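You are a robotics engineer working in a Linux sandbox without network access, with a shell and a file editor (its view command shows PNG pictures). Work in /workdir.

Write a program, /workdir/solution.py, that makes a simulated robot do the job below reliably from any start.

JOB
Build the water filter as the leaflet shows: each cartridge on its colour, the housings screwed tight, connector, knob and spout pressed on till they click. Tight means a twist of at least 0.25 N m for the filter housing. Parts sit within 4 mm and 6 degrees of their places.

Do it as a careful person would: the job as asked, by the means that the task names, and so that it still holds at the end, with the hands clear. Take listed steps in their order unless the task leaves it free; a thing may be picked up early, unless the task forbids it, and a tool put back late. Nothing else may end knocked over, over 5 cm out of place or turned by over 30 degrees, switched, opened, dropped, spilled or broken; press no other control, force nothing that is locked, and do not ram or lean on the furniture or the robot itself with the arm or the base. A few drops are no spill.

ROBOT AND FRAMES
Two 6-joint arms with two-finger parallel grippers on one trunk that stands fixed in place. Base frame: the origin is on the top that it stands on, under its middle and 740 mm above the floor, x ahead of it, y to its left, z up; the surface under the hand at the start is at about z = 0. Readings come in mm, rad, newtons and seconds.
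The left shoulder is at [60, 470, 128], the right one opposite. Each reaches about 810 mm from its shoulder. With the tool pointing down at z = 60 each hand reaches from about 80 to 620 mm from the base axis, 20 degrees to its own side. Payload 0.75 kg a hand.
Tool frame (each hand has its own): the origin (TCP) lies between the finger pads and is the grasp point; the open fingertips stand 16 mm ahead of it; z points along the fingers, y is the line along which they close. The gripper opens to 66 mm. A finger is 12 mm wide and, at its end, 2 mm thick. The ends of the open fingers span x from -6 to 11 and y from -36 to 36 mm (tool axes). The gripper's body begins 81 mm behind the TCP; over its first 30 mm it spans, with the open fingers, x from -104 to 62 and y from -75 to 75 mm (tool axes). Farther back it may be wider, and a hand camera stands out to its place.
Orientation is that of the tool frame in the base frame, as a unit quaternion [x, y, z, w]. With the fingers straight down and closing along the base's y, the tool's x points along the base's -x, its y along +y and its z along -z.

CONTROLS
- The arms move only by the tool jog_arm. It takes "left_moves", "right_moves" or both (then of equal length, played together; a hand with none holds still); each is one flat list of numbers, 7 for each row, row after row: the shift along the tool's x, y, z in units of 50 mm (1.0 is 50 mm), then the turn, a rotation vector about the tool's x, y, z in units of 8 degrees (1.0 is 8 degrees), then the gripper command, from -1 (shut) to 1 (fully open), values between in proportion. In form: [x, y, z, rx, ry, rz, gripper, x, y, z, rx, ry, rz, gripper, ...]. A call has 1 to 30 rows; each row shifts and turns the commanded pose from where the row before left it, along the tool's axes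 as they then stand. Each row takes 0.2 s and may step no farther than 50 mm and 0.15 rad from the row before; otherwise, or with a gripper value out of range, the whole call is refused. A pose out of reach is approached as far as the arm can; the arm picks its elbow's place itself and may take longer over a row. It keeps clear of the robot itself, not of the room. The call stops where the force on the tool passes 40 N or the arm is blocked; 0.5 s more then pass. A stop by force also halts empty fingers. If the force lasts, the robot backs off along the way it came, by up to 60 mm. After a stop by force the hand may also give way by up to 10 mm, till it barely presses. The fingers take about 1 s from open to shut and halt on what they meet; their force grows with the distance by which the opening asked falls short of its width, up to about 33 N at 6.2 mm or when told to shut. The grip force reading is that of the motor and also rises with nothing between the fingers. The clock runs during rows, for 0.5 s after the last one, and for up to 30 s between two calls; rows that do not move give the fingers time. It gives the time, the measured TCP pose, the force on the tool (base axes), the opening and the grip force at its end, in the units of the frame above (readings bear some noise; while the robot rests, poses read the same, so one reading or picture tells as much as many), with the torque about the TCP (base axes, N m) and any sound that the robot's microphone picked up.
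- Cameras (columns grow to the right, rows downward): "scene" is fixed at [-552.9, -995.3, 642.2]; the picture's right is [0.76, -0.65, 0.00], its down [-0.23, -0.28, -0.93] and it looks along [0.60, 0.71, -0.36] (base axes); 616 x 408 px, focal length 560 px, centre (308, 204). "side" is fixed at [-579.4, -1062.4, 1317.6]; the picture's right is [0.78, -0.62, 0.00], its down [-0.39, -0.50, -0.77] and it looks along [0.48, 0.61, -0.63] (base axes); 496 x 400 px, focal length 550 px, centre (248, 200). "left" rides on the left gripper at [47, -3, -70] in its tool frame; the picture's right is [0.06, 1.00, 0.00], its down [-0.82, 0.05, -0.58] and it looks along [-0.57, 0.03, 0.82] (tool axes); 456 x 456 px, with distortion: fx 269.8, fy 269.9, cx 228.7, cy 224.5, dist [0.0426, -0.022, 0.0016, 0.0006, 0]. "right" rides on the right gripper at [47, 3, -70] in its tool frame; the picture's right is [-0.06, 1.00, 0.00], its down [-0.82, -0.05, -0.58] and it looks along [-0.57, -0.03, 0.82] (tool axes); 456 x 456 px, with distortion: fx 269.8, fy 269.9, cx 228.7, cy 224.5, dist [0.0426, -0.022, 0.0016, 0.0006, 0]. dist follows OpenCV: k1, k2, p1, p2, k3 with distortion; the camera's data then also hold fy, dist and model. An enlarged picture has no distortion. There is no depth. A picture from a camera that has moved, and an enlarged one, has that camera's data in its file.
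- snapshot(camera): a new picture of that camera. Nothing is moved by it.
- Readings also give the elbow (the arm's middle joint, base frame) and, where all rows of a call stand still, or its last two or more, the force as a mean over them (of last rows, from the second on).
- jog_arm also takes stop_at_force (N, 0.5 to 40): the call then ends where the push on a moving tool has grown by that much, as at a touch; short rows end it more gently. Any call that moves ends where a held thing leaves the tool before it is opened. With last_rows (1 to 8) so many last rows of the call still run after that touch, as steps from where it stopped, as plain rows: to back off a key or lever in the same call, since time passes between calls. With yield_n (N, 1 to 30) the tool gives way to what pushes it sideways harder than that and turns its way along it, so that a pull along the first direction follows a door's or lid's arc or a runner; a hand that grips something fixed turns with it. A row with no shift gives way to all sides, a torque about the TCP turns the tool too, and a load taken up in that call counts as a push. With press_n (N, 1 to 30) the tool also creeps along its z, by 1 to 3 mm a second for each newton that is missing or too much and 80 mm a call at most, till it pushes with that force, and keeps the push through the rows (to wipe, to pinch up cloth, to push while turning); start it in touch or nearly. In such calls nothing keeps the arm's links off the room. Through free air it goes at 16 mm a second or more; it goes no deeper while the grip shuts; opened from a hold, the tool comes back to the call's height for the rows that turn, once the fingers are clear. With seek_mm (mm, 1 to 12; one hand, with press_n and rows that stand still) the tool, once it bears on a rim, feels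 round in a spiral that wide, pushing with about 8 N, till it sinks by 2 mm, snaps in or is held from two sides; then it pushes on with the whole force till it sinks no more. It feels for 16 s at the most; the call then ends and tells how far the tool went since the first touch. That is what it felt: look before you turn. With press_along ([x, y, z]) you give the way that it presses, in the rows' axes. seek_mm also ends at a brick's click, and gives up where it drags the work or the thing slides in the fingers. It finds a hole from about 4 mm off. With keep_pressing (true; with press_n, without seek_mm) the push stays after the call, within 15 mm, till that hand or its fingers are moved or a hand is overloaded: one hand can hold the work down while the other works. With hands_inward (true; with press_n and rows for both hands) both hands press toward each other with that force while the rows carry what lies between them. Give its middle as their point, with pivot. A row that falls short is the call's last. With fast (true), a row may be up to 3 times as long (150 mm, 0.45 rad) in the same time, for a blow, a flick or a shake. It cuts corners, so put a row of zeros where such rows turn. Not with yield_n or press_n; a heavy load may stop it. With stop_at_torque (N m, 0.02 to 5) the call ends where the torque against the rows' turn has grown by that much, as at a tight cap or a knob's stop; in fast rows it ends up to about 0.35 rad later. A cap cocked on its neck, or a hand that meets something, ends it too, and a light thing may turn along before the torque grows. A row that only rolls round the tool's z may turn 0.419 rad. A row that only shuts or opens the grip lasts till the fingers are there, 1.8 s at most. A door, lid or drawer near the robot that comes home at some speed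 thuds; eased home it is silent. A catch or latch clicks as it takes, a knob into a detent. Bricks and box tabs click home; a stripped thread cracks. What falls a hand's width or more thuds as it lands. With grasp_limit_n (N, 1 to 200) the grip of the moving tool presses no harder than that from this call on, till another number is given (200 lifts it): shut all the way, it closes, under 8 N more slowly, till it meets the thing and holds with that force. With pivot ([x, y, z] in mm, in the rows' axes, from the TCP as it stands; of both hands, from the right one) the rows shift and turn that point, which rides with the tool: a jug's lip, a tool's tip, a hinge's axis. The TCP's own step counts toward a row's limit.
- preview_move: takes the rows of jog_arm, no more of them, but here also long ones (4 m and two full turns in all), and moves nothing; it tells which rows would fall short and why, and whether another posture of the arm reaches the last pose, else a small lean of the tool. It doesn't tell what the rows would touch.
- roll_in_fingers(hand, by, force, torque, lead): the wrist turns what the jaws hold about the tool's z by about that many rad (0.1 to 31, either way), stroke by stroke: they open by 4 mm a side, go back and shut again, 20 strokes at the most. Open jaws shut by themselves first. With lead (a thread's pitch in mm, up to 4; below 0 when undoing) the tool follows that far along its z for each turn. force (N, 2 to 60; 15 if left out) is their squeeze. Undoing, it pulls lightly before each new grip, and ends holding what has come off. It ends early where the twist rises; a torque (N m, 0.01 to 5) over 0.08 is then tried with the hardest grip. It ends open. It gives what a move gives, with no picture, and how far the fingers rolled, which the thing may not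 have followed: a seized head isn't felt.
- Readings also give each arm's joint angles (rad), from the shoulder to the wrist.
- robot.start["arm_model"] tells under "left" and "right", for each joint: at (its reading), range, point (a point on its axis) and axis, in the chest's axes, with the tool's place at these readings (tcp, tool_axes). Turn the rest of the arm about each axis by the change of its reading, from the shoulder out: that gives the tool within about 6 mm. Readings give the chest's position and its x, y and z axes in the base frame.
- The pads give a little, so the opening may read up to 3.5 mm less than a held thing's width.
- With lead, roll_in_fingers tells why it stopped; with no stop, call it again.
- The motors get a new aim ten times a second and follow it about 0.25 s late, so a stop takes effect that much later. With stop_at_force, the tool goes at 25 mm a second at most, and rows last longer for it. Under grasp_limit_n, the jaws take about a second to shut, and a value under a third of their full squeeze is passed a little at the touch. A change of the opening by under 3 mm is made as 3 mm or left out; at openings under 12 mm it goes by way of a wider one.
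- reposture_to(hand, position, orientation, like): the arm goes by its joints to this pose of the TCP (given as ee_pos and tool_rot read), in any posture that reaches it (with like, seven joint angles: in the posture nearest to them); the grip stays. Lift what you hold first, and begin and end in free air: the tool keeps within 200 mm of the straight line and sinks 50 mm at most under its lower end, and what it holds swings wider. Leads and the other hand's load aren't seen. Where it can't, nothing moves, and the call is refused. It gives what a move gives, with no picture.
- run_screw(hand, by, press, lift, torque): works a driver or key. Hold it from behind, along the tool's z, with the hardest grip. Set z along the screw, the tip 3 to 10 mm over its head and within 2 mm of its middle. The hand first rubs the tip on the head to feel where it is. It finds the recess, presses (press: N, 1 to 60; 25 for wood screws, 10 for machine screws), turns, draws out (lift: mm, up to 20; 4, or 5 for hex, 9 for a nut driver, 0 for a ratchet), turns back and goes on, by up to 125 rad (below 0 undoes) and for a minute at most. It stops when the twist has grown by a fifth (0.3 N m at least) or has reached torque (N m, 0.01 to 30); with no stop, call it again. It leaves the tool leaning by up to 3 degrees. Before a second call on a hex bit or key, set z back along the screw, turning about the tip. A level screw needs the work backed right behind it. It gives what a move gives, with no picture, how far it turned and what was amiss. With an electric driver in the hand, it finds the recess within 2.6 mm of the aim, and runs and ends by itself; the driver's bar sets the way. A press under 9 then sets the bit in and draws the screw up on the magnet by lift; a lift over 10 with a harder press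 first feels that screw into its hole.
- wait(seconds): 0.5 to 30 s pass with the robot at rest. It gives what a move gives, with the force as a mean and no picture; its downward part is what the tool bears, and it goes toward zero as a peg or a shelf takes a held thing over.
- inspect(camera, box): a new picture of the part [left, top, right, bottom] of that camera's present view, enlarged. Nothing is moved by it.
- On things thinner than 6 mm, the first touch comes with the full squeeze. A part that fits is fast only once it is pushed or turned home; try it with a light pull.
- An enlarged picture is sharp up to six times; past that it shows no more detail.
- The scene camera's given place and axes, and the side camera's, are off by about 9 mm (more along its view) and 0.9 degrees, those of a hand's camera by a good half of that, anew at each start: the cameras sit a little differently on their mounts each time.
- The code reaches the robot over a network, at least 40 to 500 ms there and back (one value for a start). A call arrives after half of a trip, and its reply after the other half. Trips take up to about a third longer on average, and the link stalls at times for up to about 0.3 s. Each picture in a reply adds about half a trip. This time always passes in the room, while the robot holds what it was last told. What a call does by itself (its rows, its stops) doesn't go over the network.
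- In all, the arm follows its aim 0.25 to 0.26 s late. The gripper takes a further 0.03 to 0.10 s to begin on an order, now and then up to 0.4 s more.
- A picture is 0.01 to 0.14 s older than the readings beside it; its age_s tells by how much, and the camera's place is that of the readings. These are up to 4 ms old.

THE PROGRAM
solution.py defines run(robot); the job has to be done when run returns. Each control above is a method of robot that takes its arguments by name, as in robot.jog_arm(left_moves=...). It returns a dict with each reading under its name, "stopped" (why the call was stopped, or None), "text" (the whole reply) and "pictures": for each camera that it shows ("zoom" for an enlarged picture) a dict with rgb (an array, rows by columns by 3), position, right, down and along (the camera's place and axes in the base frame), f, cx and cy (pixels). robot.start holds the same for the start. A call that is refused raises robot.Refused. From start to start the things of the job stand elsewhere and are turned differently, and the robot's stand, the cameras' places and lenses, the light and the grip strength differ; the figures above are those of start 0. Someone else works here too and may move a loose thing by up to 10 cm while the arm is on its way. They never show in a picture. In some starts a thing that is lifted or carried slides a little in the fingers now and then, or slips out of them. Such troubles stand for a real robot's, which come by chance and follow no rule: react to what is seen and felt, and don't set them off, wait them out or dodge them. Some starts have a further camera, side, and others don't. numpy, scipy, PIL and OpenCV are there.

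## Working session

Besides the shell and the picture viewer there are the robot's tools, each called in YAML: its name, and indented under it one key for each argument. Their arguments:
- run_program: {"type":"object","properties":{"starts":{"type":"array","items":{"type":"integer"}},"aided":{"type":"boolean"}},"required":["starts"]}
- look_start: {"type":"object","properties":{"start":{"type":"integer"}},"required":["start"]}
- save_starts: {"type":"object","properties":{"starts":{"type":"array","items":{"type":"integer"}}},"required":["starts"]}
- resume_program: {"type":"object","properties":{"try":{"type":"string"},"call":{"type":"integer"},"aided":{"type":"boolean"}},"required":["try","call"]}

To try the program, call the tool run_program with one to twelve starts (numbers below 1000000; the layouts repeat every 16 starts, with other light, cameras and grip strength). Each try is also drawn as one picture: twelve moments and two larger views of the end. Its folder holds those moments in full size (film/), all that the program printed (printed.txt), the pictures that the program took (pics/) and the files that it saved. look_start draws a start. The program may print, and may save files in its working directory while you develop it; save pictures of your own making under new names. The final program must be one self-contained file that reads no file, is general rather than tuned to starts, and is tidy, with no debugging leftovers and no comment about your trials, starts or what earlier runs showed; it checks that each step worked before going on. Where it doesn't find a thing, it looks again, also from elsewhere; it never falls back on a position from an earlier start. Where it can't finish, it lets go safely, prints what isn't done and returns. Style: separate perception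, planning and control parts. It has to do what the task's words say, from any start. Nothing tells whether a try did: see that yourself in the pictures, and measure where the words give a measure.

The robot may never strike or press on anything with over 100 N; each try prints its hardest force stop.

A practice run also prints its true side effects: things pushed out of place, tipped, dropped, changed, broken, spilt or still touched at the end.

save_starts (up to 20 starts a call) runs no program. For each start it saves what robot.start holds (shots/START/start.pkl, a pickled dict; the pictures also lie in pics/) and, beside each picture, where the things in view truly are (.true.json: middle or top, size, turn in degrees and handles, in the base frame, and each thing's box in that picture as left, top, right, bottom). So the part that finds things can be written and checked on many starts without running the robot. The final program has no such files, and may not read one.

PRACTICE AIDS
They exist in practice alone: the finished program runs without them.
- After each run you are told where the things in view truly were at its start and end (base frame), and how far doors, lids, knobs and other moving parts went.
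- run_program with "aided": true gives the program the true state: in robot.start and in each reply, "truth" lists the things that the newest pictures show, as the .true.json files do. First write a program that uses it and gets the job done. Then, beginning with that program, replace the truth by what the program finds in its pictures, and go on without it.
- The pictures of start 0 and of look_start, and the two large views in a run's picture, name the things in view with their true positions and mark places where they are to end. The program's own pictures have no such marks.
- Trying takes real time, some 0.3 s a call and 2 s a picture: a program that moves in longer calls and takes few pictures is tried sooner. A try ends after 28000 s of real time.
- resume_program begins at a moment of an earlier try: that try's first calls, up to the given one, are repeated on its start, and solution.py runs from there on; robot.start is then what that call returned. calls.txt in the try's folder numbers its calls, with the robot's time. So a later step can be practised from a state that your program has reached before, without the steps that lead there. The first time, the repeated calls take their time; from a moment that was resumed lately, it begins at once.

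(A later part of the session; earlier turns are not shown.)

View /tmp/m_scene0.png

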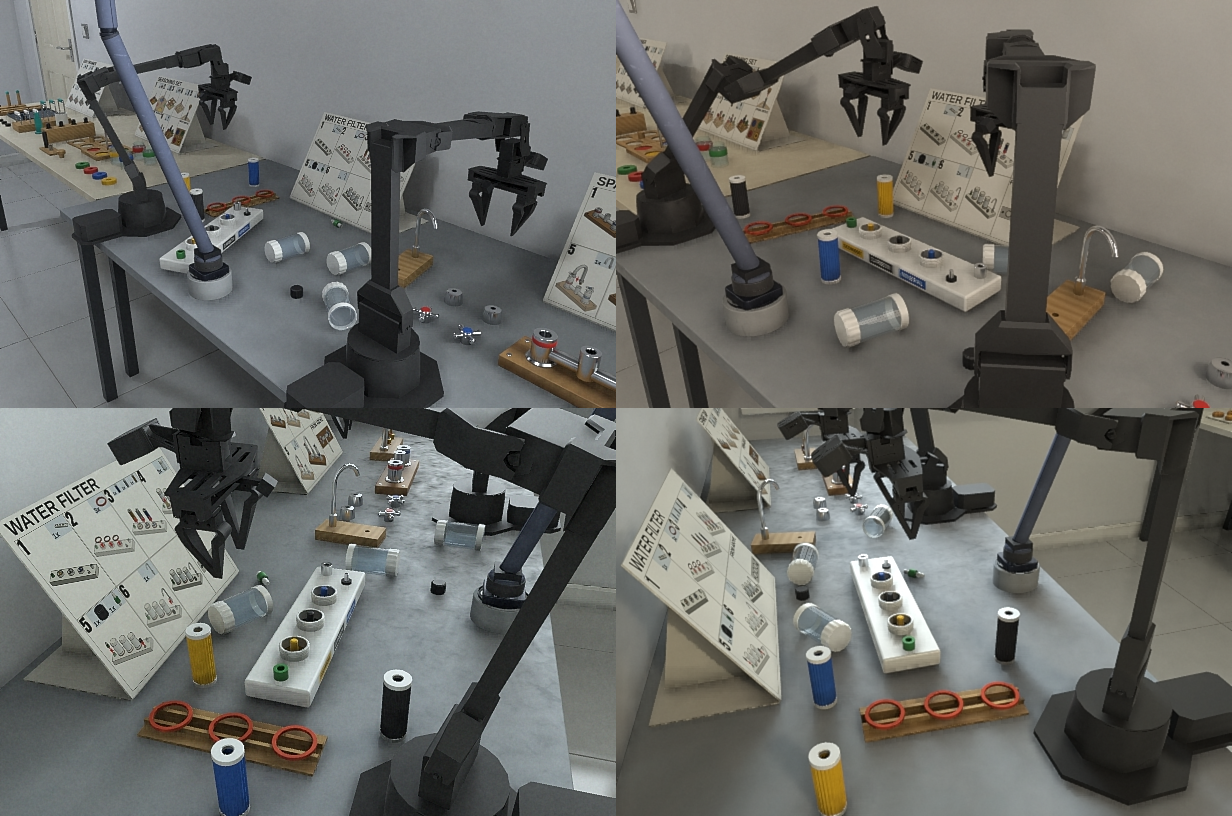

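look_start:
  start: 3

```text
t: 0.0
left_ee_pos: [298.4, 189.4, 250.1]
left_tool_rot: [0.002, 1.0, 0.005, -0.005]
left_wrist_force: [-0.2, 0.3, -0.1]
left_wrist_torque: [-0.02, -0.03, 0.0]
left_gripper_width: 66.0
left_gripper_force: 0.2
left_joint angles: [0.866, 0.042, 0.0, 1.447, 0.002, 1.669, 0.862]
left_elbow: [106.7, 414.9, 425.1]
right_ee_pos: [341.9, -85.2, 228.8]
right_tool_rot: [-0.002, 1.0, -0.007, -0.004]
right_wrist_force: [-0.1, -0.3, 0.3]
right_wrist_torque: [0.01, 0.06, -0.01]
right_gripper_width: 66.0
right_gripper_force: 0.1
right_joint angles: [0.939, 0.457, 0.0, 0.922, 0.0, 1.78, 0.934]
right_elbow: [170.0, -319.7, 371.1]
chest position: [0.1, 0.1, 128.1]
chest axes: [[1.0, 0.0, 0.0], [0.0, 1.0, 0.0], [0.0, 0.0, 1.0]]
pictures: runs/002_start3/pics/000_scene.png, runs/002_start3/pics/000_right.png, runs/002_start3/pics/000_left.png, runs/002_start3/pics/000_side.png
```

View /tmp/m_scene1.png

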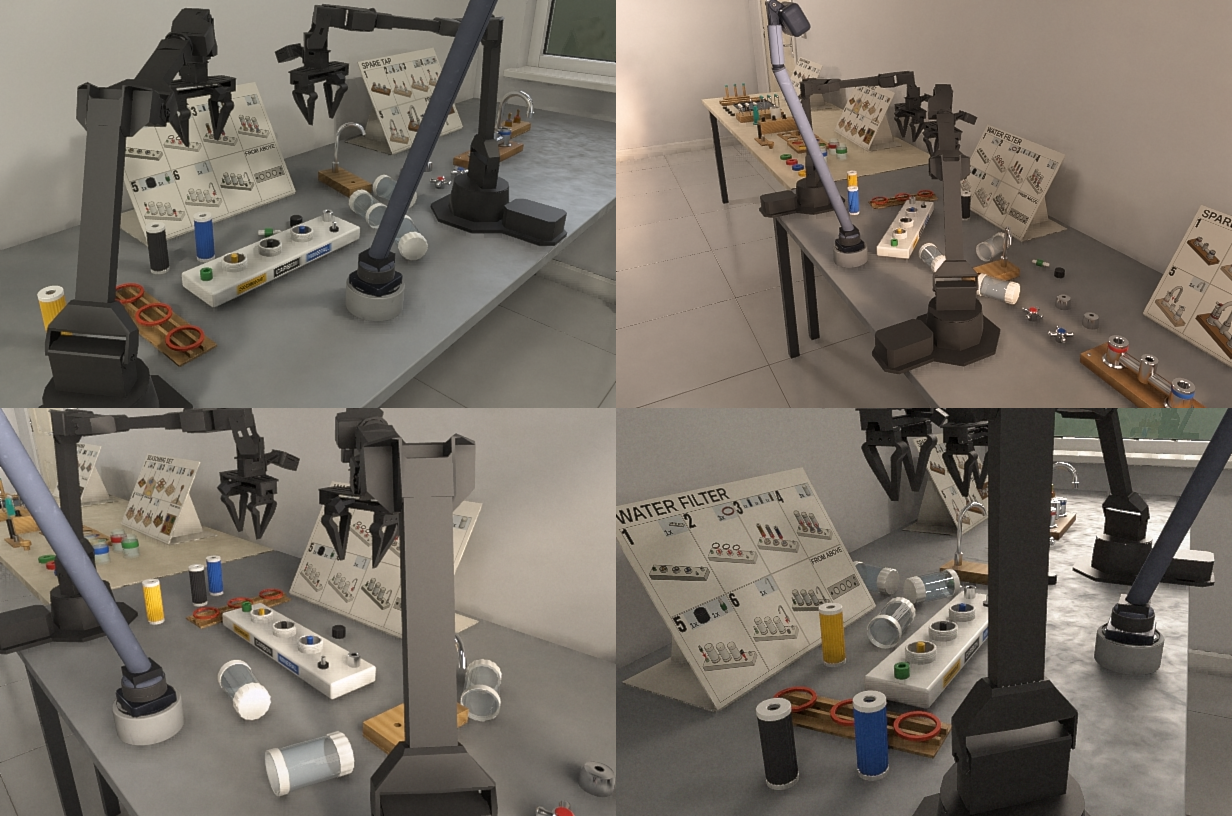

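View /tmp/m_scene2.png

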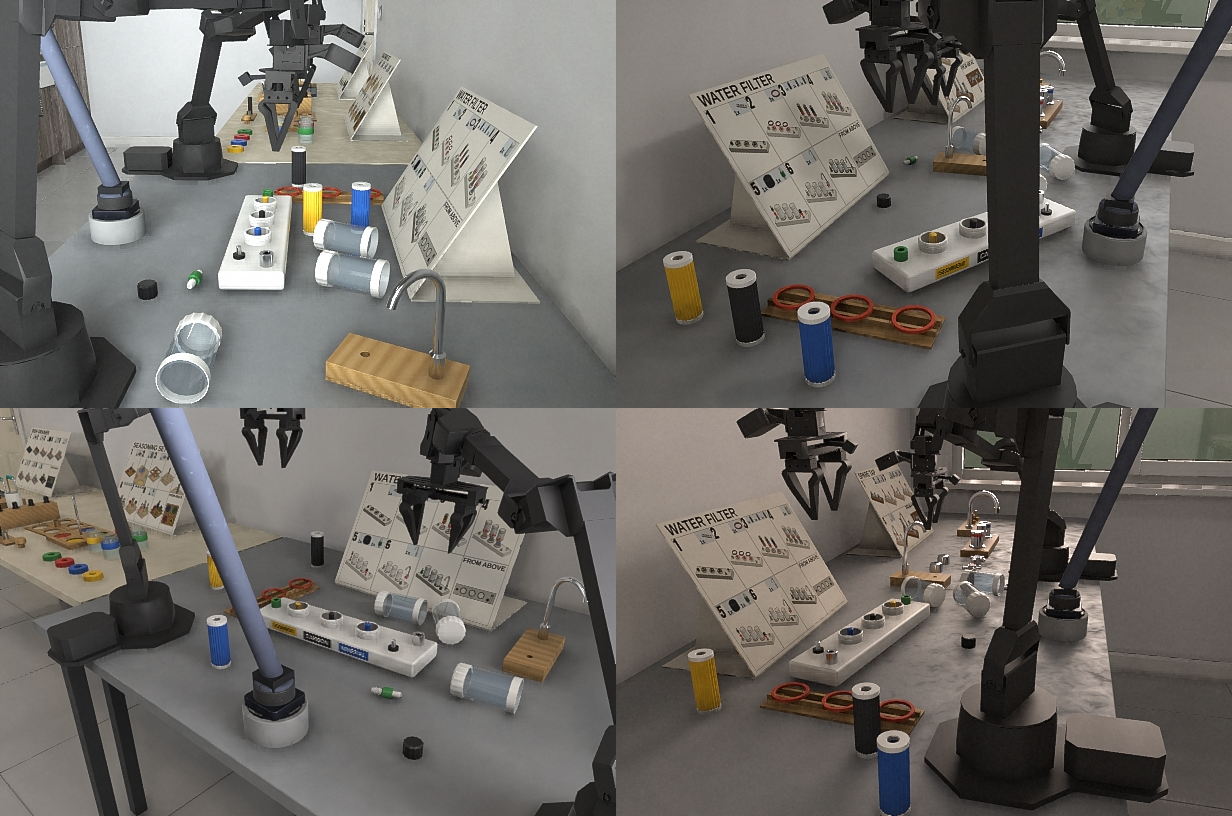

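View /tmp/m_scene3.png

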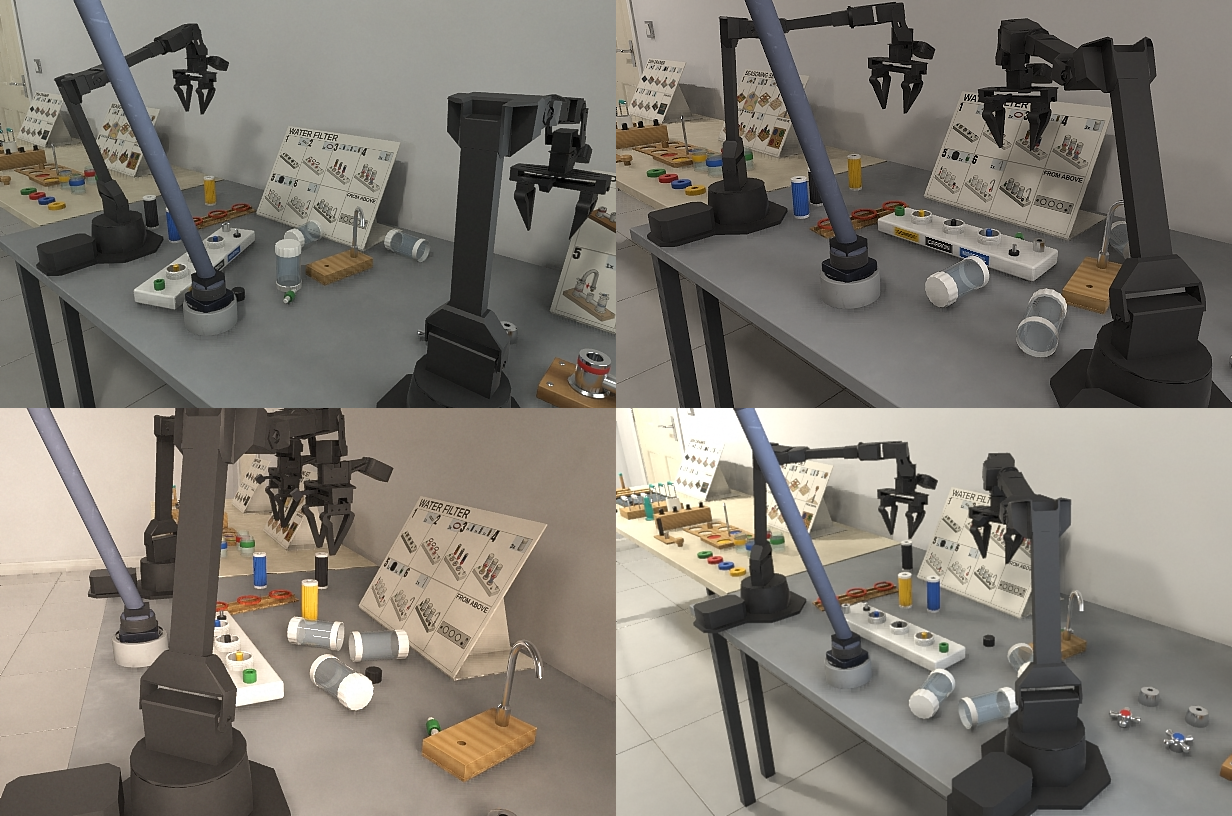

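View /workdir/runs/002_start3/pics/000_scene.png

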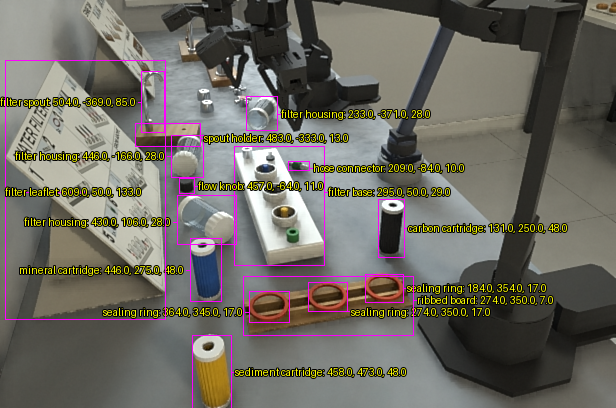

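```bash
cd /workdir; cat > solution.py <<'E'
def run(robot):
    for box in ([0,50,280,310],[0,80,140,220],[90,50,250,200],[40,160,180,310],[130,130,280,270],[240,170,390,310],[230,130,350,230], [300,70,450,190]):
        r=robot.inspect(camera='scene',box=box)
        p=r['pictures']; print(r['text'], {k:(v['rgb'].shape, v['f'],v['cx'],v['cy'],v['along']) for k,v in p.items()})
E
```

```text
(no output)
```

run_program:
  starts: [7]

```text
start 7: the program ran to its end; ended at 6 s after 8 calls; force stops 0; side effects: none; picture: runs/003_start7/film.png
truly, at the start (base frame, mm): filter base middle [277.0, 73.0, 29.0], turned -91.0 degrees; sealing ring middle [219.0, 319.0, 17.0], turned -88.0 degrees; sediment cartridge middle [426.0, 185.0, 48.0], turned -62.0 degrees; sealing ring middle [309.0, 323.0, 17.0], turned -88.0 degrees; carbon cartridge middle [325.0, 453.0, 48.0], turned -66.0 degrees; sealing ring middle [399.0, 326.0, 17.0], turned -88.0 degrees; mineral cartridge middle [239.0, 400.0, 48.0], turned -166.0 degrees; filter housing middle [392.0, -128.0, 28.0], turned 56.0 degrees; filter housing middle [385.0, 61.0, 28.0], turned -81.0 degrees; filter housing middle [529.0, -133.0, 28.0], turned 171.0 degrees; hose connector middle [372.0, -202.0, 10.0], turned 150.0 degrees; flow knob middle [191.0, -323.0, 11.0], turned 2.0 degrees; filter spout middle [379.0, -327.0, 85.0], turned -34.0 degrees; ribbed board middle [309.0, 323.0, 7.0], turned -88.0 degrees; filter leaflet middle [579.0, 163.0, 133.0], turned -92.0 degrees; spout holder middle [354.0, -294.0, 13.0], turned -93.0 degrees
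truly, at the end (base frame, mm): filter base middle [277.0, 73.0, 29.0], turned -91.0 degrees; sealing ring middle [219.0, 319.0, 17.0], turned -88.0 degrees; sediment cartridge middle [426.0, 185.0, 48.0], turned -62.0 degrees; sealing ring middle [309.0, 323.0, 17.0], turned -88.0 degrees; carbon cartridge middle [325.0, 453.0, 48.0], turned -66.0 degrees; sealing ring middle [399.0, 326.0, 17.0], turned -88.0 degrees; mineral cartridge middle [239.0, 400.0, 48.0], turned -166.0 degrees; filter housing middle [392.0, -128.0, 28.0], turned 56.0 degrees; filter housing middle [385.0, 61.0, 28.0], turned -81.0 degrees; filter housing middle [529.0, -133.0, 28.0], turned 171.0 degrees; hose connector middle [372.0, -202.0, 10.0], turned 150.0 degrees; flow knob middle [191.0, -323.0, 11.0], turned 2.0 degrees; filter spout middle [379.0, -327.0, 85.0], turned -34.0 degrees; ribbed board middle [309.0, 323.0, 7.0], turned -88.0 degrees; filter leaflet middle [579.0, 163.0, 133.0], turned -92.0 degrees; spout holder middle [354.0, -294.0, 13.0], turned -93.0 degrees
1.57 times; it has an f, cx and cy of its own {'zoom': ((408, 616, 3), 879.5, 483.3, 241.7, array([ 0.3708, -0.8533, -0.3667]))}
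2.91 times; it has an f, cx and cy of its own {'zoom': ((408, 616, 3), 1633.4, 897.6, 361.4, array([ 0.3708, -0.8533, -0.3667]))}
2.72 times; it has an f, cx and cy of its own {'zoom': ((408, 616, 3), 1524.5, 683.4, 418.9, array([ 0.3708, -0.8533, -0.3667]))}
2.72 times; it has an f, cx and cy of its own {'zoom': ((408, 616, 3), 1524.5, 837.8, 119.7, array([ 0.3708, -0.8533, -0.3667]))}
2.91 times; it has an f, cx and cy of its own {'zoom': ((408, 616, 3), 1633.4, 608.2, 215.7, array([ 0.3708, -0.8533, -0.3667]))}
2.91 times; it has an f, cx and cy of its own {'zoom': ((408, 616, 3), 1633.4, 287.6, 99.1, array([ 0.3708, -0.8533, -0.3667]))}
4.08 times; it has an f, cx and cy of its own {'zoom': ((408, 616, 3), 2286.8, 381.4, 301.9, array([ 0.3708, -0.8533, -0.3667]))}
3.40 times; it has an f, cx and cy of its own {'zoom': ((408, 616, 3), 1905.7, 80.2, 455.6, array([ 0.3708, -0.8533, -0.3667]))}
```

```bash
cd /workdir; ls runs/003_start7 runs/003_start7/pics; cat runs/003_start7/calls.txt; cat > /tmp/mont.py <<'E'
import sys
from PIL import Image
out=sys.argv[1]; n=int(sys.argv[2]); fs=sys.argv[3:]
ims=[Image.open(f).convert('RGB') for f in fs]
w=max(i.size[0] for i in ims);h=max(i.size[1] for i in ims)
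M=Image.new('RGB',(n*w,((len(ims)+n-1)//n)*h))
for k,im in enumerate(ims): M.paste(im,((k%n)*w,(k//n)*h))
M.save(out)
E
python3 /tmp/mont.py /tmp/m.png 2 runs/003_start7/pics/00[2-5]*zoom*.png;python3 /tmp/mont.py /tmp/m2.png 2 runs/003_start7/pics/00[1678]*zoom*.png
```

```text
runs/003_start7:
calls.txt
film
film.png
pics
printed.txt
solution.py

runs/003_start7/pics:
000_left.json
000_left.png
000_right.json
000_right.png
000_scene.json
000_scene.png
000_side.json
000_side.png
001_zoom.json
001_zoom.png
002_zoom.json
002_zoom.png
003_zoom.json
003_zoom.png
004_zoom.json
004_zoom.png
005_zoom.json
005_zoom.png
006_zoom.json
006_zoom.png
007_zoom.json
007_zoom.png
008_zoom.json
008_zoom.png
1 0.3 s inspect
2 0.9 s inspect
3 1.6 s inspect
4 2.4 s inspect
5 3.2 s inspect
6 3.9 s inspect
7 4.6 s inspect
8 5.2 s inspect
```

View /tmp/m.png

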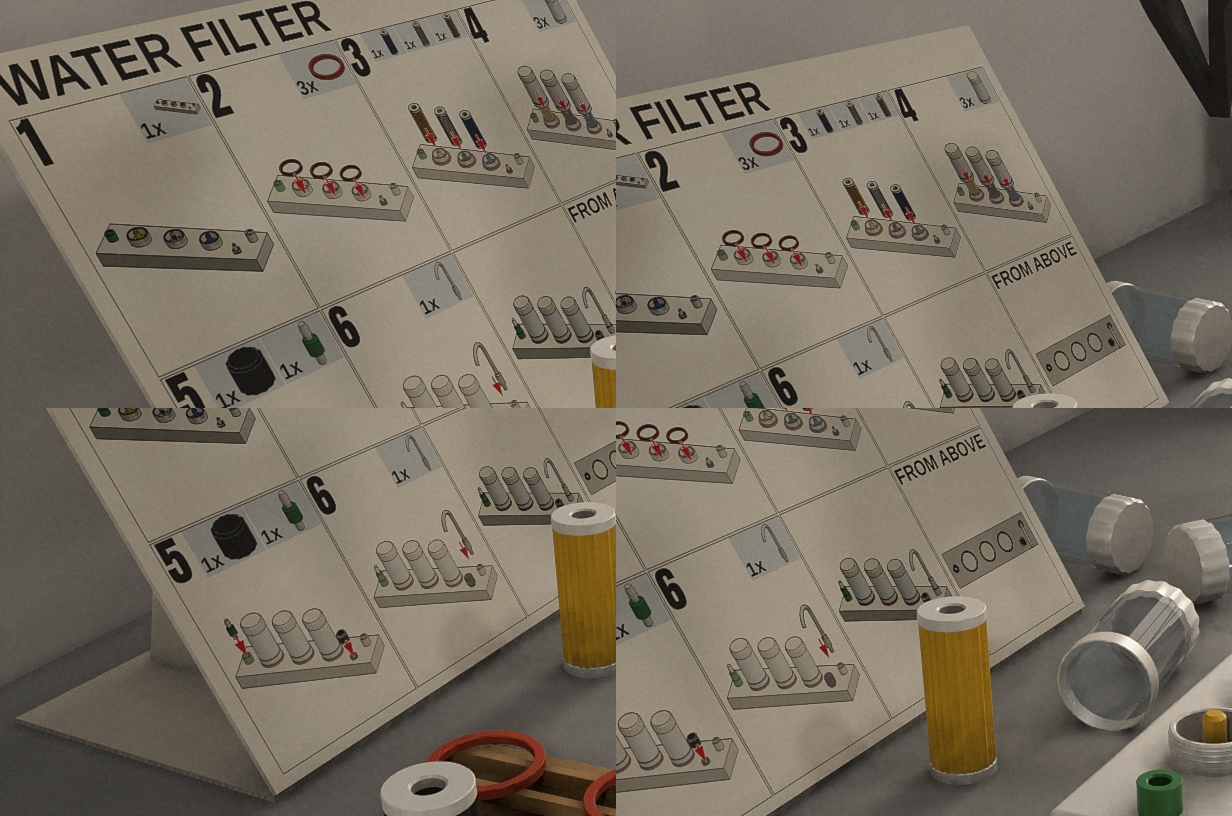

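View /tmp/m2.png

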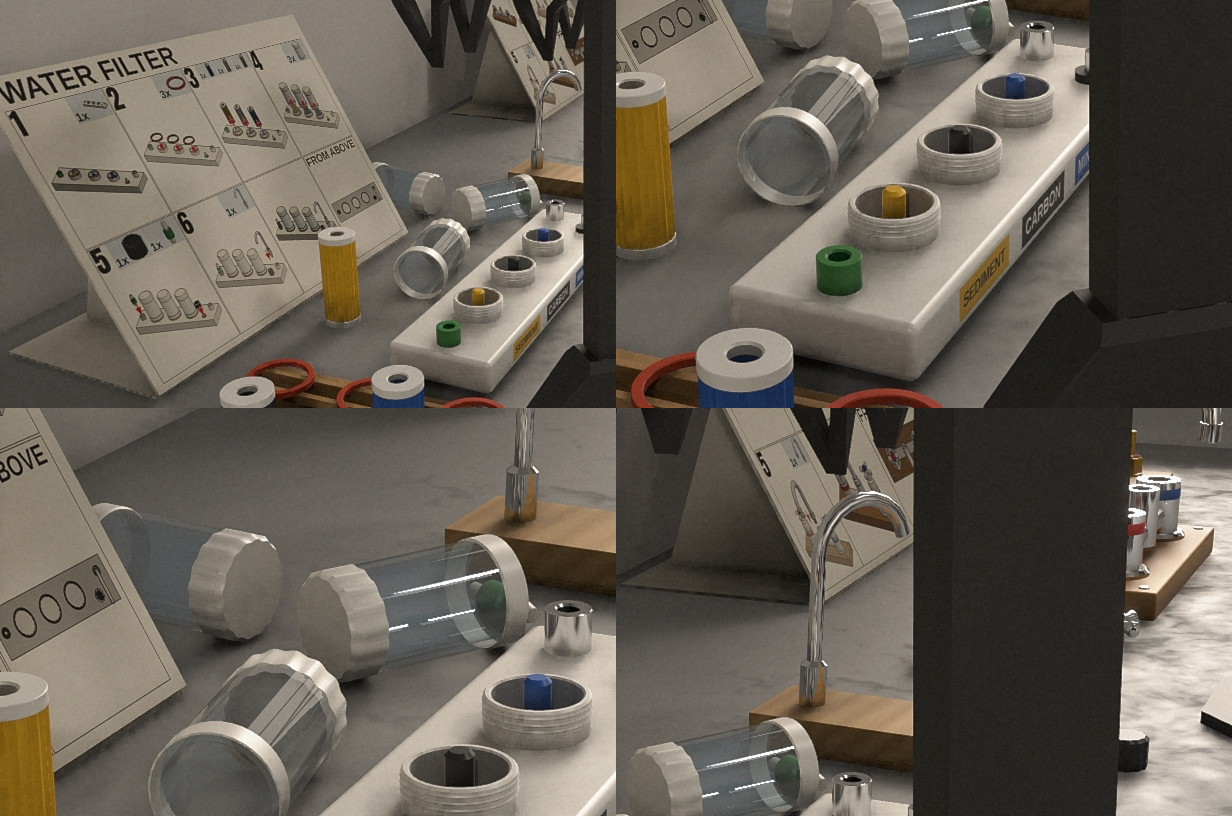

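```bash
mkdir -p /workdir/dev && cd /workdir/dev && cat > x_lib.py <<'E'
import numpy as np, cv2, time, pickle
from scipy.spatial.transform import Rotation as Rot
np.set_printoptions(precision=3, suppress=True, linewidth=200)
def rv(v): return Rot.from_rotvec(v).as_matrix()
def logr(R): return Rot.from_matrix(R).as_rotvec()
def Rz(a): return rv([0,0,a])
def Ry(a): return rv([0,a,0])
def Rx(a): return rv([a,0,0])
def T(R=np.eye(3),p=(0,0,0)):
    M=np.eye(4); M[:3,:3]=R; M[:3,3]=p; return M
def inv(M): return T(M[:3,:3].T,-M[:3,:3].T@M[:3,3])
SH={'left':np.array([60,470,128.]),'right':np.array([60,-470,128.])}
SG={'left':np.array([-1,1,1,-1,1,-1.]),'right':np.ones(6)}
L1=np.hypot(300,59.55); A1=np.arctan2(59.55,300); L2=300.; L3=199.7
def fk(side,q):
    R=Rz(q[0]); e=SH[side]+R@Ry(q[1]+A1)@[0,0,L1]
    R=R@Ry(q[1]+q[2]); w=e+R@[0,0,L2]
    R=R@Rz(q[3])@Ry(q[4])@Rz(q[5])
    return T(R,w+R[:,2]*L3)
def ik(side,M):
    w=M[:3,3]-M[:3,2]*L3-SH[side]
    q0=np.arctan2(w[1],w[0]); r=np.hypot(w[0],w[1]); d=np.linalg.norm(w)
    c=(d*d-L1*L1-L2*L2)/(2*L1*L2)
    if abs(c)>1: return None
    b=np.arccos(c); a=np.arctan2(r,w[2])-np.arctan2(L2*np.sin(b),L1+L2*c)
    q1=a-A1; q2=b+A1
    W=(Rz(q0)@Ry(q1+q2)).T@M[:3,:3]
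    q4=np.arccos(np.clip(W[2,2],-1,1)); q3=np.arctan2(W[1,2],W[0,2]); q5=np.arctan2(W[2,1],-W[2,0])
    return np.array([q0,q1,q2,q3,q4,q5])
def down(yaw,pitch=0.):
    return Rz(yaw)@Ry(np.pi-pitch)
class Arm:
    def __init__(s,robot,side):
        s.r=robot; s.side=side; s.take(robot.start); s.cmd=s.pose.copy(); s.grip=1.
    def take(s,r):
        s.last=r; d=s.side
        s.pose=T(Rot.from_quat(r[d+'_tool_rot']).as_matrix(),r[d+'_ee_pos'])
        s.q=np.delete(np.array(r[d+'_joint angles']),2)*SG[d]
        s.f=np.array(r[d+'_wrist_force']); s.tq=np.array(r[d+'_wrist_torque']); s.w=r[d+'_gripper_width']; s.gf=r[d+'_gripper_force']
    def rows(s,path,grip=None):
        if grip is not None: s.grip=grip
        out=[]
        for M in path:
            D=inv(s.cmd)@M
            out.append(list(D[:3,3]/50)+list(logr(D[:3,:3])/np.radians(8))+[s.grip]); s.cmd=M.copy()
        return out
    def play(s,rows,**kw):
        for i in range(0,len(rows),30):
            r=s.r.jog_arm(**{s.side+'_moves':[float(x) for row in rows[i:i+30] for x in row]},**kw); s.take(r)
            if r['stopped']: print('STOP',r['stopped']); break
        return r
    def line(s,M,step=40.,grip=None,**kw):
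        A=s.cmd; v=logr(A[:3,:3].T@M[:3,:3]); d=M[:3,3]-A[:3,3]
        n=int(max(1,np.ceil(np.linalg.norm(d)/step),np.ceil(np.linalg.norm(v)/.14)))
        return s.play(s.rows([T(A[:3,:3]@rv(v*k/n),A[:3,3]+d*k/n) for k in range(1,n+1)],grip),**kw)
    def joint(s,M,**kw):
        a=ik(s.side,s.cmd); b=ik(s.side,M); n=1
        while True:
            P=[fk(s.side,a+(b-a)*k/n) for k in range(n+1)]
            if all(np.linalg.norm(u[:3,3]-v[:3,3])<45 and np.linalg.norm(logr(u[:3,:3].T@v[:3,:3]))<.14 for u,v in zip(P,P[1:])): break
            n+=1
        return s.play(s.rows(P[1:]),**kw)
    def err(s):
        return np.r_[s.pose[:3,3]-s.cmd[:3,3],np.degrees(logr(s.pose[:3,:3]@s.cmd[:3,:3].T))]
def lookat(side,target,dist,elev,az=None):
    t=np.array(target,float)
    if az is None: az=np.arctan2(*(t-SH[side])[1::-1])
    R=down(az,np.radians(90-elev)-np.radians(22))
    d=Rz(az)@[np.cos(np.radians(elev)),0,-np.sin(np.radians(elev))]
    return T(R,t-d*dist-R@[47,0,-70])
E
cat > e1.py <<'E'
def run(robot):
    L=Arm(robot,'left'); R=Arm(robot,'right')
    for a in (L,R): print(fk(a.side,a.q)-a.pose, ik(a.side,a.pose)-a.q)
    t0=time.time()
    r=L.line(L.cmd); print(r['text'], r.keys(), r['pictures'].keys(), time.time()-t0)
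    for k in range(3):
        L.line(L.cmd); print('still',L.err(),L.f)
    for d in ([0,0,-1],)*6+([0,0,1],)*8+([1,0,0],)*8+([-1,0,0],)*8+([0,1,0],)*6+([0,-1,0],)*6:
        M=L.cmd.copy(); M[:3,3]+=d; L.line(M); print(d,L.pose[:3,3],L.err(),L.f,L.last['t'])
    print(time.time()-t0)
    for tgt,dist,el in (((295,150,40),300,80),((295,120,40),250,60),((295,50,40),300,60),((274,350,17),300,90),((446,275,50),300,70),((274,350,17),200,80)):
        M=lookat('left',tgt,dist,el); print(ik('left',M))
        L.joint(M); print(L.pose[:3,3],L.err(),L.f,L.q-ik('left',M),L.last['t'])
        r=robot.wait(seconds=1.); L.take(r); print(L.pose[:3,3],L.err(),L.f)
        r=robot.snapshot(camera='left'); print(r.keys(),r['text'])
        r=robot.inspect(camera='left',box=[128,60,328,260]);  print(r.keys(),r['text'])
    print(time.time()-t0)
E
cat x_lib.py e1.py > ../solution.py
```

```text
(no output)
```

run_program:
  starts: [3]

```text
start 3: the program ran to its end; ended at 67 s after 70 calls; force stops 0; side effects: none; picture: runs/004_start3/film.png
truly, at the start (base frame, mm): filter base middle [295.0, 50.0, 29.0], turned -90.0 degrees; sealing ring middle [184.0, 354.0, 17.0], turned -93.0 degrees; sediment cartridge middle [458.0, 473.0, 48.0], turned 139.0 degrees; sealing ring middle [274.0, 350.0, 17.0], turned -93.0 degrees; carbon cartridge middle [131.0, 250.0, 48.0], turned 101.0 degrees; sealing ring middle [364.0, 345.0, 17.0], turned -93.0 degrees; mineral cartridge middle [446.0, 275.0, 48.0], turned 49.0 degrees; filter housing middle [233.0, -371.0, 28.0], turned -117.0 degrees; filter housing middle [446.0, -166.0, 28.0], turned 78.0 degrees; filter housing middle [430.0, 106.0, 28.0], turned 121.0 degrees; hose connector middle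 [209.0, -84.0, 10.0], turned 137.0 degrees; flow knob middle [457.0, -64.0, 11.0], turned -126.0 degrees; filter spout middle [504.0, -369.0, 85.0], turned -41.0 degrees; ribbed board middle [274.0, 350.0, 7.0], turned -93.0 degrees; filter leaflet middle [609.0, 50.0, 133.0], turned -90.0 degrees; spout holder middle [483.0, -333.0, 13.0], turned -101.0 degrees
truly, at the end (base frame, mm): filter base middle [295.0, 50.0, 29.0], turned -90.0 degrees; sealing ring middle [184.0, 354.0, 17.0], turned -93.0 degrees; sediment cartridge middle [458.0, 473.0, 48.0], turned 139.0 degrees; sealing ring middle [274.0, 350.0, 17.0], turned -93.0 degrees; carbon cartridge middle [131.0, 250.0, 48.0], turned 101.0 degrees; sealing ring middle [364.0, 345.0, 17.0], turned -93.0 degrees; mineral cartridge middle [446.0, 275.0, 48.0], turned 49.0 degrees; filter housing middle [233.0, -371.0, 28.0], turned -117.0 degrees; filter housing middle [446.0, -166.0, 28.0], turned 78.0 degrees; filter housing middle [430.0, 106.0, 28.0], turned 121.0 degrees; hose connector middle [209.0, -84.0, 10.0], turned 137.0 degrees; flow knob middle [457.0, -64.0, 11.0], turned -126.0 degrees; filter spout middle [504.0, -369.0, 85.0], turned -41.0 degrees; ribbed board middle [274.0, 350.0, 7.0], turned -93.0 degrees; filter leaflet middle [609.0, 50.0, 133.0], turned -90.0 degrees; spout holder middle [483.0, -333.0, 13.0], turned -101.0 degrees
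.137  0.261] [-4.3  6.7 -4.4]
dict_keys(['stopped', 'text', 'taken', 'pictures']) taken
dict_keys(['stopped', 'text', '2.29 times; it has an f, cx and cy of its own', 'pictures']) 2.29 times; it has an f, cx and cy of its own
[-0.98  -0.105  1.813 -0.     1.294  0.   ]
[257.6 177.1 192.5] [ 0.904  0.051 -1.229  0.721  0.221  0.336] [ 3.5 -5.   1.6] [ 0.001  0.009 -0.007  0.003  0.01  -0.005] 48.8
[257.  178.2 191.4] [ 0.304  1.151 -2.329  0.566  0.174  0.333] [ 2.8 -5.4  1.6]
dict_keys(['stopped', 'text', 'taken', 'pictures']) taken
dict_keys(['stopped', 'text', '2.29 times; it has an f, cx and cy of its own', 'pictures']) 2.29 times; it has an f, cx and cy of its own
[-1.061  0.001  1.547 -0.     1.454  0.   ]
[248.5 134.7 235.8] [-0.74   2.916 -1.23   0.186  0.051  0.188] [-2.2  5.1 -3.8] [ 0.002 -0.008  0.013  0.    -0.002 -0.   ] 52.3
[248.6 134.1 236.8] [-0.64   2.316 -0.23   0.186  0.051  0.188] [-2.7  4.9 -4.5]
dict_keys(['stopped', 'text', 'taken', 'pictures']) taken
dict_keys(['stopped', 'text', '2.29 times; it has an f, cx and cy of its own', 'pictures']) 2.29 times; it has an f, cx and cy of its own
[-0.511 -0.072  1.683 -0.     1.915  0.   ]
[290.7 339.9 232.7] [ 1.562 -1.612 -1.791 -0.396 -0.09   0.079] [ 6.8 -3.2  1.6] [ 0.001  0.004 -0.001 -0.005 -0.007 -0.   ] 56.7
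[290.  340.2 233. ] [ 0.862 -1.312 -1.491 -0.259 -0.009  0.063] [ 4.6 -3.2  0.9]
dict_keys(['stopped', 'text', 'taken', 'pictures']) taken
dict_keys(['stopped', 'text', '2.29 times; it has an f, cx and cy of its own', 'pictures']) 2.29 times; it has an f, cx and cy of its own
[-0.468  0.081  1.363  0.     1.732  0.   ]
[390.9 303.  258.9] [-3.262  1.812 -1.41   0.181  0.786 -0.043] [-5.5  2.7 -3.5] [ 0.002 -0.004  0.011 -0.003  0.008  0.003] 60.4
[391.9 302.3 259.5] [-2.262  1.112 -0.81   0.153  0.674 -0.155] [-5.8  3.  -3. ]
dict_keys(['stopped', 'text', 'taken', 'pictures']) taken
dict_keys(['stopped', 'text', '2.29 times; it has an f, cx and cy of its own', 'pictures']) 2.29 times; it has an f, cx and cy of its own
[-0.511 -0.19   2.111  0.     1.431  0.   ]
[272.2 350.4 136.2] [ 1.088 -1.219  0.481 -0.199  0.262  0.207] [ 4.5 -2.6  1. ] [ 0.001  0.005 -0.008 -0.005  0.004 -0.   ] 64.5
[271.2 350.8 135.7] [ 0.088 -0.819 -0.019 -0.199  0.262  0.207] [ 5.4 -3.8  1.1]
dict_keys(['stopped', 'text', 'taken', 'pictures']) taken
dict_keys(['stopped', 'text', '2.29 times; it has an f, cx and cy of its own', 'pictures']) 2.29 times; it has an f, cx and cy of its own
44.224902868270874
```

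```bash
cd /workdir; head -80 runs/004_start3/printed.txt | cut -c1-220; ls runs/004_start3/pics | head -40; python3 /tmp/mont.py /tmp/m.png 4 runs/004_start3/pics/0[0-9][1-9]*.png runs/004_start3/pics/0[1-9]0*.png
```

```text
[[ 0.     0.    -0.002 -0.404]
 [ 0.    -0.     0.001  0.162]
 [ 0.002  0.001  0.    -0.026]
 [ 0.     0.     0.     0.   ]] [ 0.    -0.     0.     0.001 -0.002 -0.   ]
[[ 0.    -0.001 -0.002 -0.281]
 [-0.001 -0.    -0.    -0.006]
 [ 0.002 -0.     0.    -0.346]
 [ 0.     0.     0.     0.   ]] [ 0.    -0.    -0.001 -0.002 -0.     0.001]
t: 0.8
left_ee_pos: [298.5, 189.6, 250.1]
left_tool_rot: [0.002, 1.0, 0.006, -0.005]
left_wrist_force: [1.2, -1.5, 1.8]
left_mean force: [1.08, -1.21, 0.87]
left_wrist_torque: [-0.01, 0.1, -0.02]
left_gripper_width: 66.0
left_gripper_force: 0.0
left_joint angles: [0.866, 0.042, 0.0, 1.447, 0.002, 1.669, 0.862]
left_elbow: [106.7, 414.9, 425.1]
right_ee_pos: [341.9, -85.3, 228.8]
right_tool_rot: [-0.002, 1.0, -0.007, -0.004]
right_wrist_force: [-3.3, -4.6, -2.4]
right_mean force: [-2.48, -3.77, -2.79]
right_wrist_torque: [0.2, -0.02, -0.02]
right_gripper_width: 66.0
right_gripper_force: 0.1
right_joint angles: [0.939, 0.457, 0.0, 0.92, 0.0, 1.78, 0.934]
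right_elbow: [170.0, -319.7, 371.1]
left joints allow a turn about the tool's z of: [3.84, -2.094]
chest position: [0.1, 0.1, 128.1]
chest axes: [[1.0, 0.0, 0.0], [0.0, 1.0, 0.0], [0.0, 0.0, 1.0]] dict_keys(['stopped', 'text', 't', 'left_ee_pos', 'left_tool_rot', 'left_wrist_force', 'left_mean force', 'left_wrist_torque', 'left_gripper_width', 'left_g
still [ 0.1    0.2   -0.1    0.115 -0.    -0.001] [ 2.1 -0.5  1.5]
still [ 0.1    0.2   -0.1    0.115 -0.    -0.001] [ 0.5 -0.6  0.9]
still [ 0.1    0.2   -0.1    0.115 -0.    -0.001] [ 1.9 -1.2  1.5]
[0, 0, -1] [298.7 189.4 249.9] [ 0.3    0.     0.8   -0.    -0.115 -0.001] [ 3.4 -3.7  3.2] 4.6
[0, 0, -1] [299.  189.1 249.5] [ 0.6   -0.3    1.4   -0.115 -0.229 -0.001] [ 3.1 -3.1  3.3] 5.5
[0, 0, -1] [299.  189.1 249.4] [ 0.6   -0.3    2.3   -0.115 -0.114 -0.   ] [ 0.8 -0.1  1.4] 6.5
[0, 0, -1] [299.1 189.  249.2] [ 0.7   -0.4    3.1   -0.115 -0.229 -0.001] [ 1.8 -2.5  3. ] 7.4
[0, 0, -1] [299.  188.8 248.2] [ 0.6   -0.6    3.1   -0.115 -0.229 -0.001] [ 1.9 -3.1  2.8] 8.3
[0, 0, -1] [298.7 189.2 245.6] [ 0.3   -0.2    1.5   -0.    -0.115 -0.001] [ 3.  -2.3  3.5] 9.3
[0, 0, 1] [298.7 189.3 245.5] [ 0.3 -0.1  0.4  0.   0.   0. ] [ 0.9 -0.1  0.7] 10.2
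[0, 0, 1] [298.7 189.3 245.5] [ 0.3 -0.1 -0.6  0.   0.   0. ] [-0.4  0.5 -1.1] 11.2
[0, 0, 1] [298.4 189.6 245.6] [ 0.     0.2   -1.5    0.115  0.114 -0.   ] [-2.4  2.2 -2.4] 12.1
[0, 0, 1] [297.9 190.2 246. ] [-0.5    0.8   -2.1    0.344  0.228 -0.001] [-1.7  2.2 -2.8] 13.0
[0, 0, 1] [297.7 190.4 246.5] [-0.7    1.    -2.6    0.459  0.343 -0.001] [-3.2  3.6 -4.5] 14.0
[0, 0, 1] [297.6 190.4 247.5] [-0.8    1.    -2.6    0.344  0.228 -0.001] [-3.5  3.9 -4.5] 14.9
[0, 0, 1] [297.8 190.5 248.3] [-0.6    1.1   -2.8    0.344  0.343  0.   ] [-2.9  3.7 -5. ] 15.9
[0, 0, 1] [297.5 190.3 249.3] [-0.9    0.9   -2.8    0.344  0.228 -0.001] [-3.7  4.1 -4.7] 16.8
[1, 0, 0] [297.8 190.2 251.6] [-1.6    0.8   -0.5    0.229  0.114 -0.001] [-3.7  4.2 -5. ] 17.7
[1, 0, 0] [298.6 190.5 251.4] [-1.8    1.1   -0.7    0.229  0.114 -0.001] [-5.   5.2 -3.8] 18.7
[1, 0, 0] [298.7 190.4 251.5] [-2.7    1.    -0.6    0.229  0.114 -0.001] [-4.1  4.8 -3.5] 19.6
[1, 0, 0] [300.6 189.3 251.4] [-1.8   -0.1   -0.7    0.115  0.114 -0.   ] [-3.9  4.8 -4. ] 20.5
[1, 0, 0] [301.6 190.1 251.4] [-1.8    0.7   -0.7    0.229  0.114 -0.001] [-3.9  5.2 -4.1] 21.5
[1, 0, 0] [302.8 190.2 252.2] [-1.6    0.8    0.1    0.115  0.114 -0.   ] [-4.3  4.4 -5.1] 22.4
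[1, 0, 0] [303.7 190.5 251.8] [-1.7    1.1   -0.3    0.115  0.114 -0.   ] [-4.6  5.4 -4.2] 23.3
[1, 0, 0] [304.3 189.6 251.6] [-2.1    0.2   -0.5    0.115  0.114 -0.   ] [-4.6  5.2 -4.4] 24.3
[-1, 0, 0] [304.4 189.6 251.8] [-1.     0.2   -0.3    0.115  0.114 -0.   ] [-4.3  5.  -3.9] 25.2
[-1, 0, 0] [304.5 189.5 251.8] [ 0.1    0.1   -0.3    0.115  0.114 -0.   ] [-1.5  1.4 -0.4] 26.1
[-1, 0, 0] [304.5 189.5 251.8] [ 1.1    0.1   -0.3    0.115  0.114  0.115] [ 0.  -0.2  1.2] 27.1
[-1, 0, 0] [303.5 188.9 251.8] [ 1.1   -0.5   -0.3    0.115  0.114  0.115] [ 2.  -1.   1.6] 28.0
[-1, 0, 0] [303.2 188.7 251.7] [ 1.8   -0.7   -0.4    0.115  0.114  0.115] [ 2.3 -2.7  3.4] 28.9
[-1, 0, 0] [302.8 189.  250.6] [ 2.4   -0.4   -1.5    0.345  0.228  0.114] [ 4.1 -4.1  3.9] 29.8
[-1, 0, 0] [301.6 188.9 250. ] [ 2.2   -0.5   -2.1    0.46   0.342  0.114] [ 5.  -5.4  3.2] 30.8
[-1, 0, 0] [300.7 188.1 249.8] [ 2.3   -1.3   -2.3    0.46   0.342  0.114] [ 5.5 -5.6  2.9] 31.7
[0, 1, 0] [300.1 189.1 248.9] [ 1.7   -1.3   -3.2    0.574  0.457  0.114] [ 5.1 -6.5  4. ] 32.6
[0, 1, 0] [300.  189.2 249. ] [ 1.6   -2.2   -3.1    0.574  0.457  0.114] [ 5.2 -6.4  2.9] 33.6
[0, 1, 0] [299.7 189.5 249.2] [ 1.3   -2.9   -2.9    0.574  0.457 -0.001] [ 5.  -6.9  4.2] 34.5
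[0, 1, 0] [299.3 190.9 249.4] [ 0.9   -2.5   -2.7    0.574  0.457 -0.001] [ 5.5 -6.4  3.8] 35.4
[0, 1, 0] [299.2 191.  249.4] [ 0.8   -3.4   -2.7    0.574  0.457 -0.001] [ 4.8 -6.8  3.1] 36.4
[0, 1, 0] [300.  192.  249.8] [ 1.6   -3.4   -2.3    0.574  0.457 -0.001] [ 6.  -5.7  3.8] 37.3
[0, -1, 0] [299.5 192.5 249.2] [ 1.1   -1.9   -2.9    0.574  0.572 -0.   ] [ 5.3 -6.6  3.1] 38.2
[0, -1, 0] [299.5 192.6 249.2] [ 1.1   -0.8   -2.9    0.574  0.572 -0.   ] [ 2.8 -3.3  1.4] 39.2
[0, -1, 0] [299.5 192.6 249.3] [ 1.1    0.2   -2.8    0.575  0.571  0.115] [ 2.3 -1.2  0.9] 40.1
[0, -1, 0] [299.4 192.5 249.4] [ 1.     1.1   -2.7    0.575  0.571  0.115] [-1.5  2.5 -1.9] 41.0
[0, -1, 0] [298.7 191.8 249.4] [ 0.3    1.4   -2.7    0.46   0.457  0.115] [-2.2  2.5 -3.9] 42.0
[0, -1, 0] [298.8 191.7 249.7] [ 0.4    2.3   -2.4    0.46   0.457  0.115] [-1.6  3.4 -3.5] 42.9
24.253695964813232
[-0.937  0.211  1.214  0.     1.926  0.   ]
[282.5 168.  257.6] [-0.262  1.336  0.4   -0.061 -0.153  0.414] [-5.1  6.  -5.1] [ 0.002 -0.005  0.006 -0.    -0.001 -0.005] 45.1
[282.5 167.7 258.1] [-0.262  1.036  0.9   -0.067 -0.137  0.261] [-4.3  6.7 -4.4]
dict_keys(['stopped', 'text', 'taken', 'pictures']) taken
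000_left.json
000_left.png
000_right.json
000_right.png
000_scene.json
000_scene.png
000_side.json
000_side.png
057_left.json
057_left.png
058_zoom.json
058_zoom.png
062_left.json
062_left.png
063_zoom.json
063_zoom.png
066_left.json
066_left.png
067_zoom.json
067_zoom.png
071_left.json
071_left.png
072_zoom.json
072_zoom.png
076_left.json
076_left.png
077_zoom.json
077_zoom.png
080_left.json
080_left.png
081_zoom.json
081_zoom.png
```

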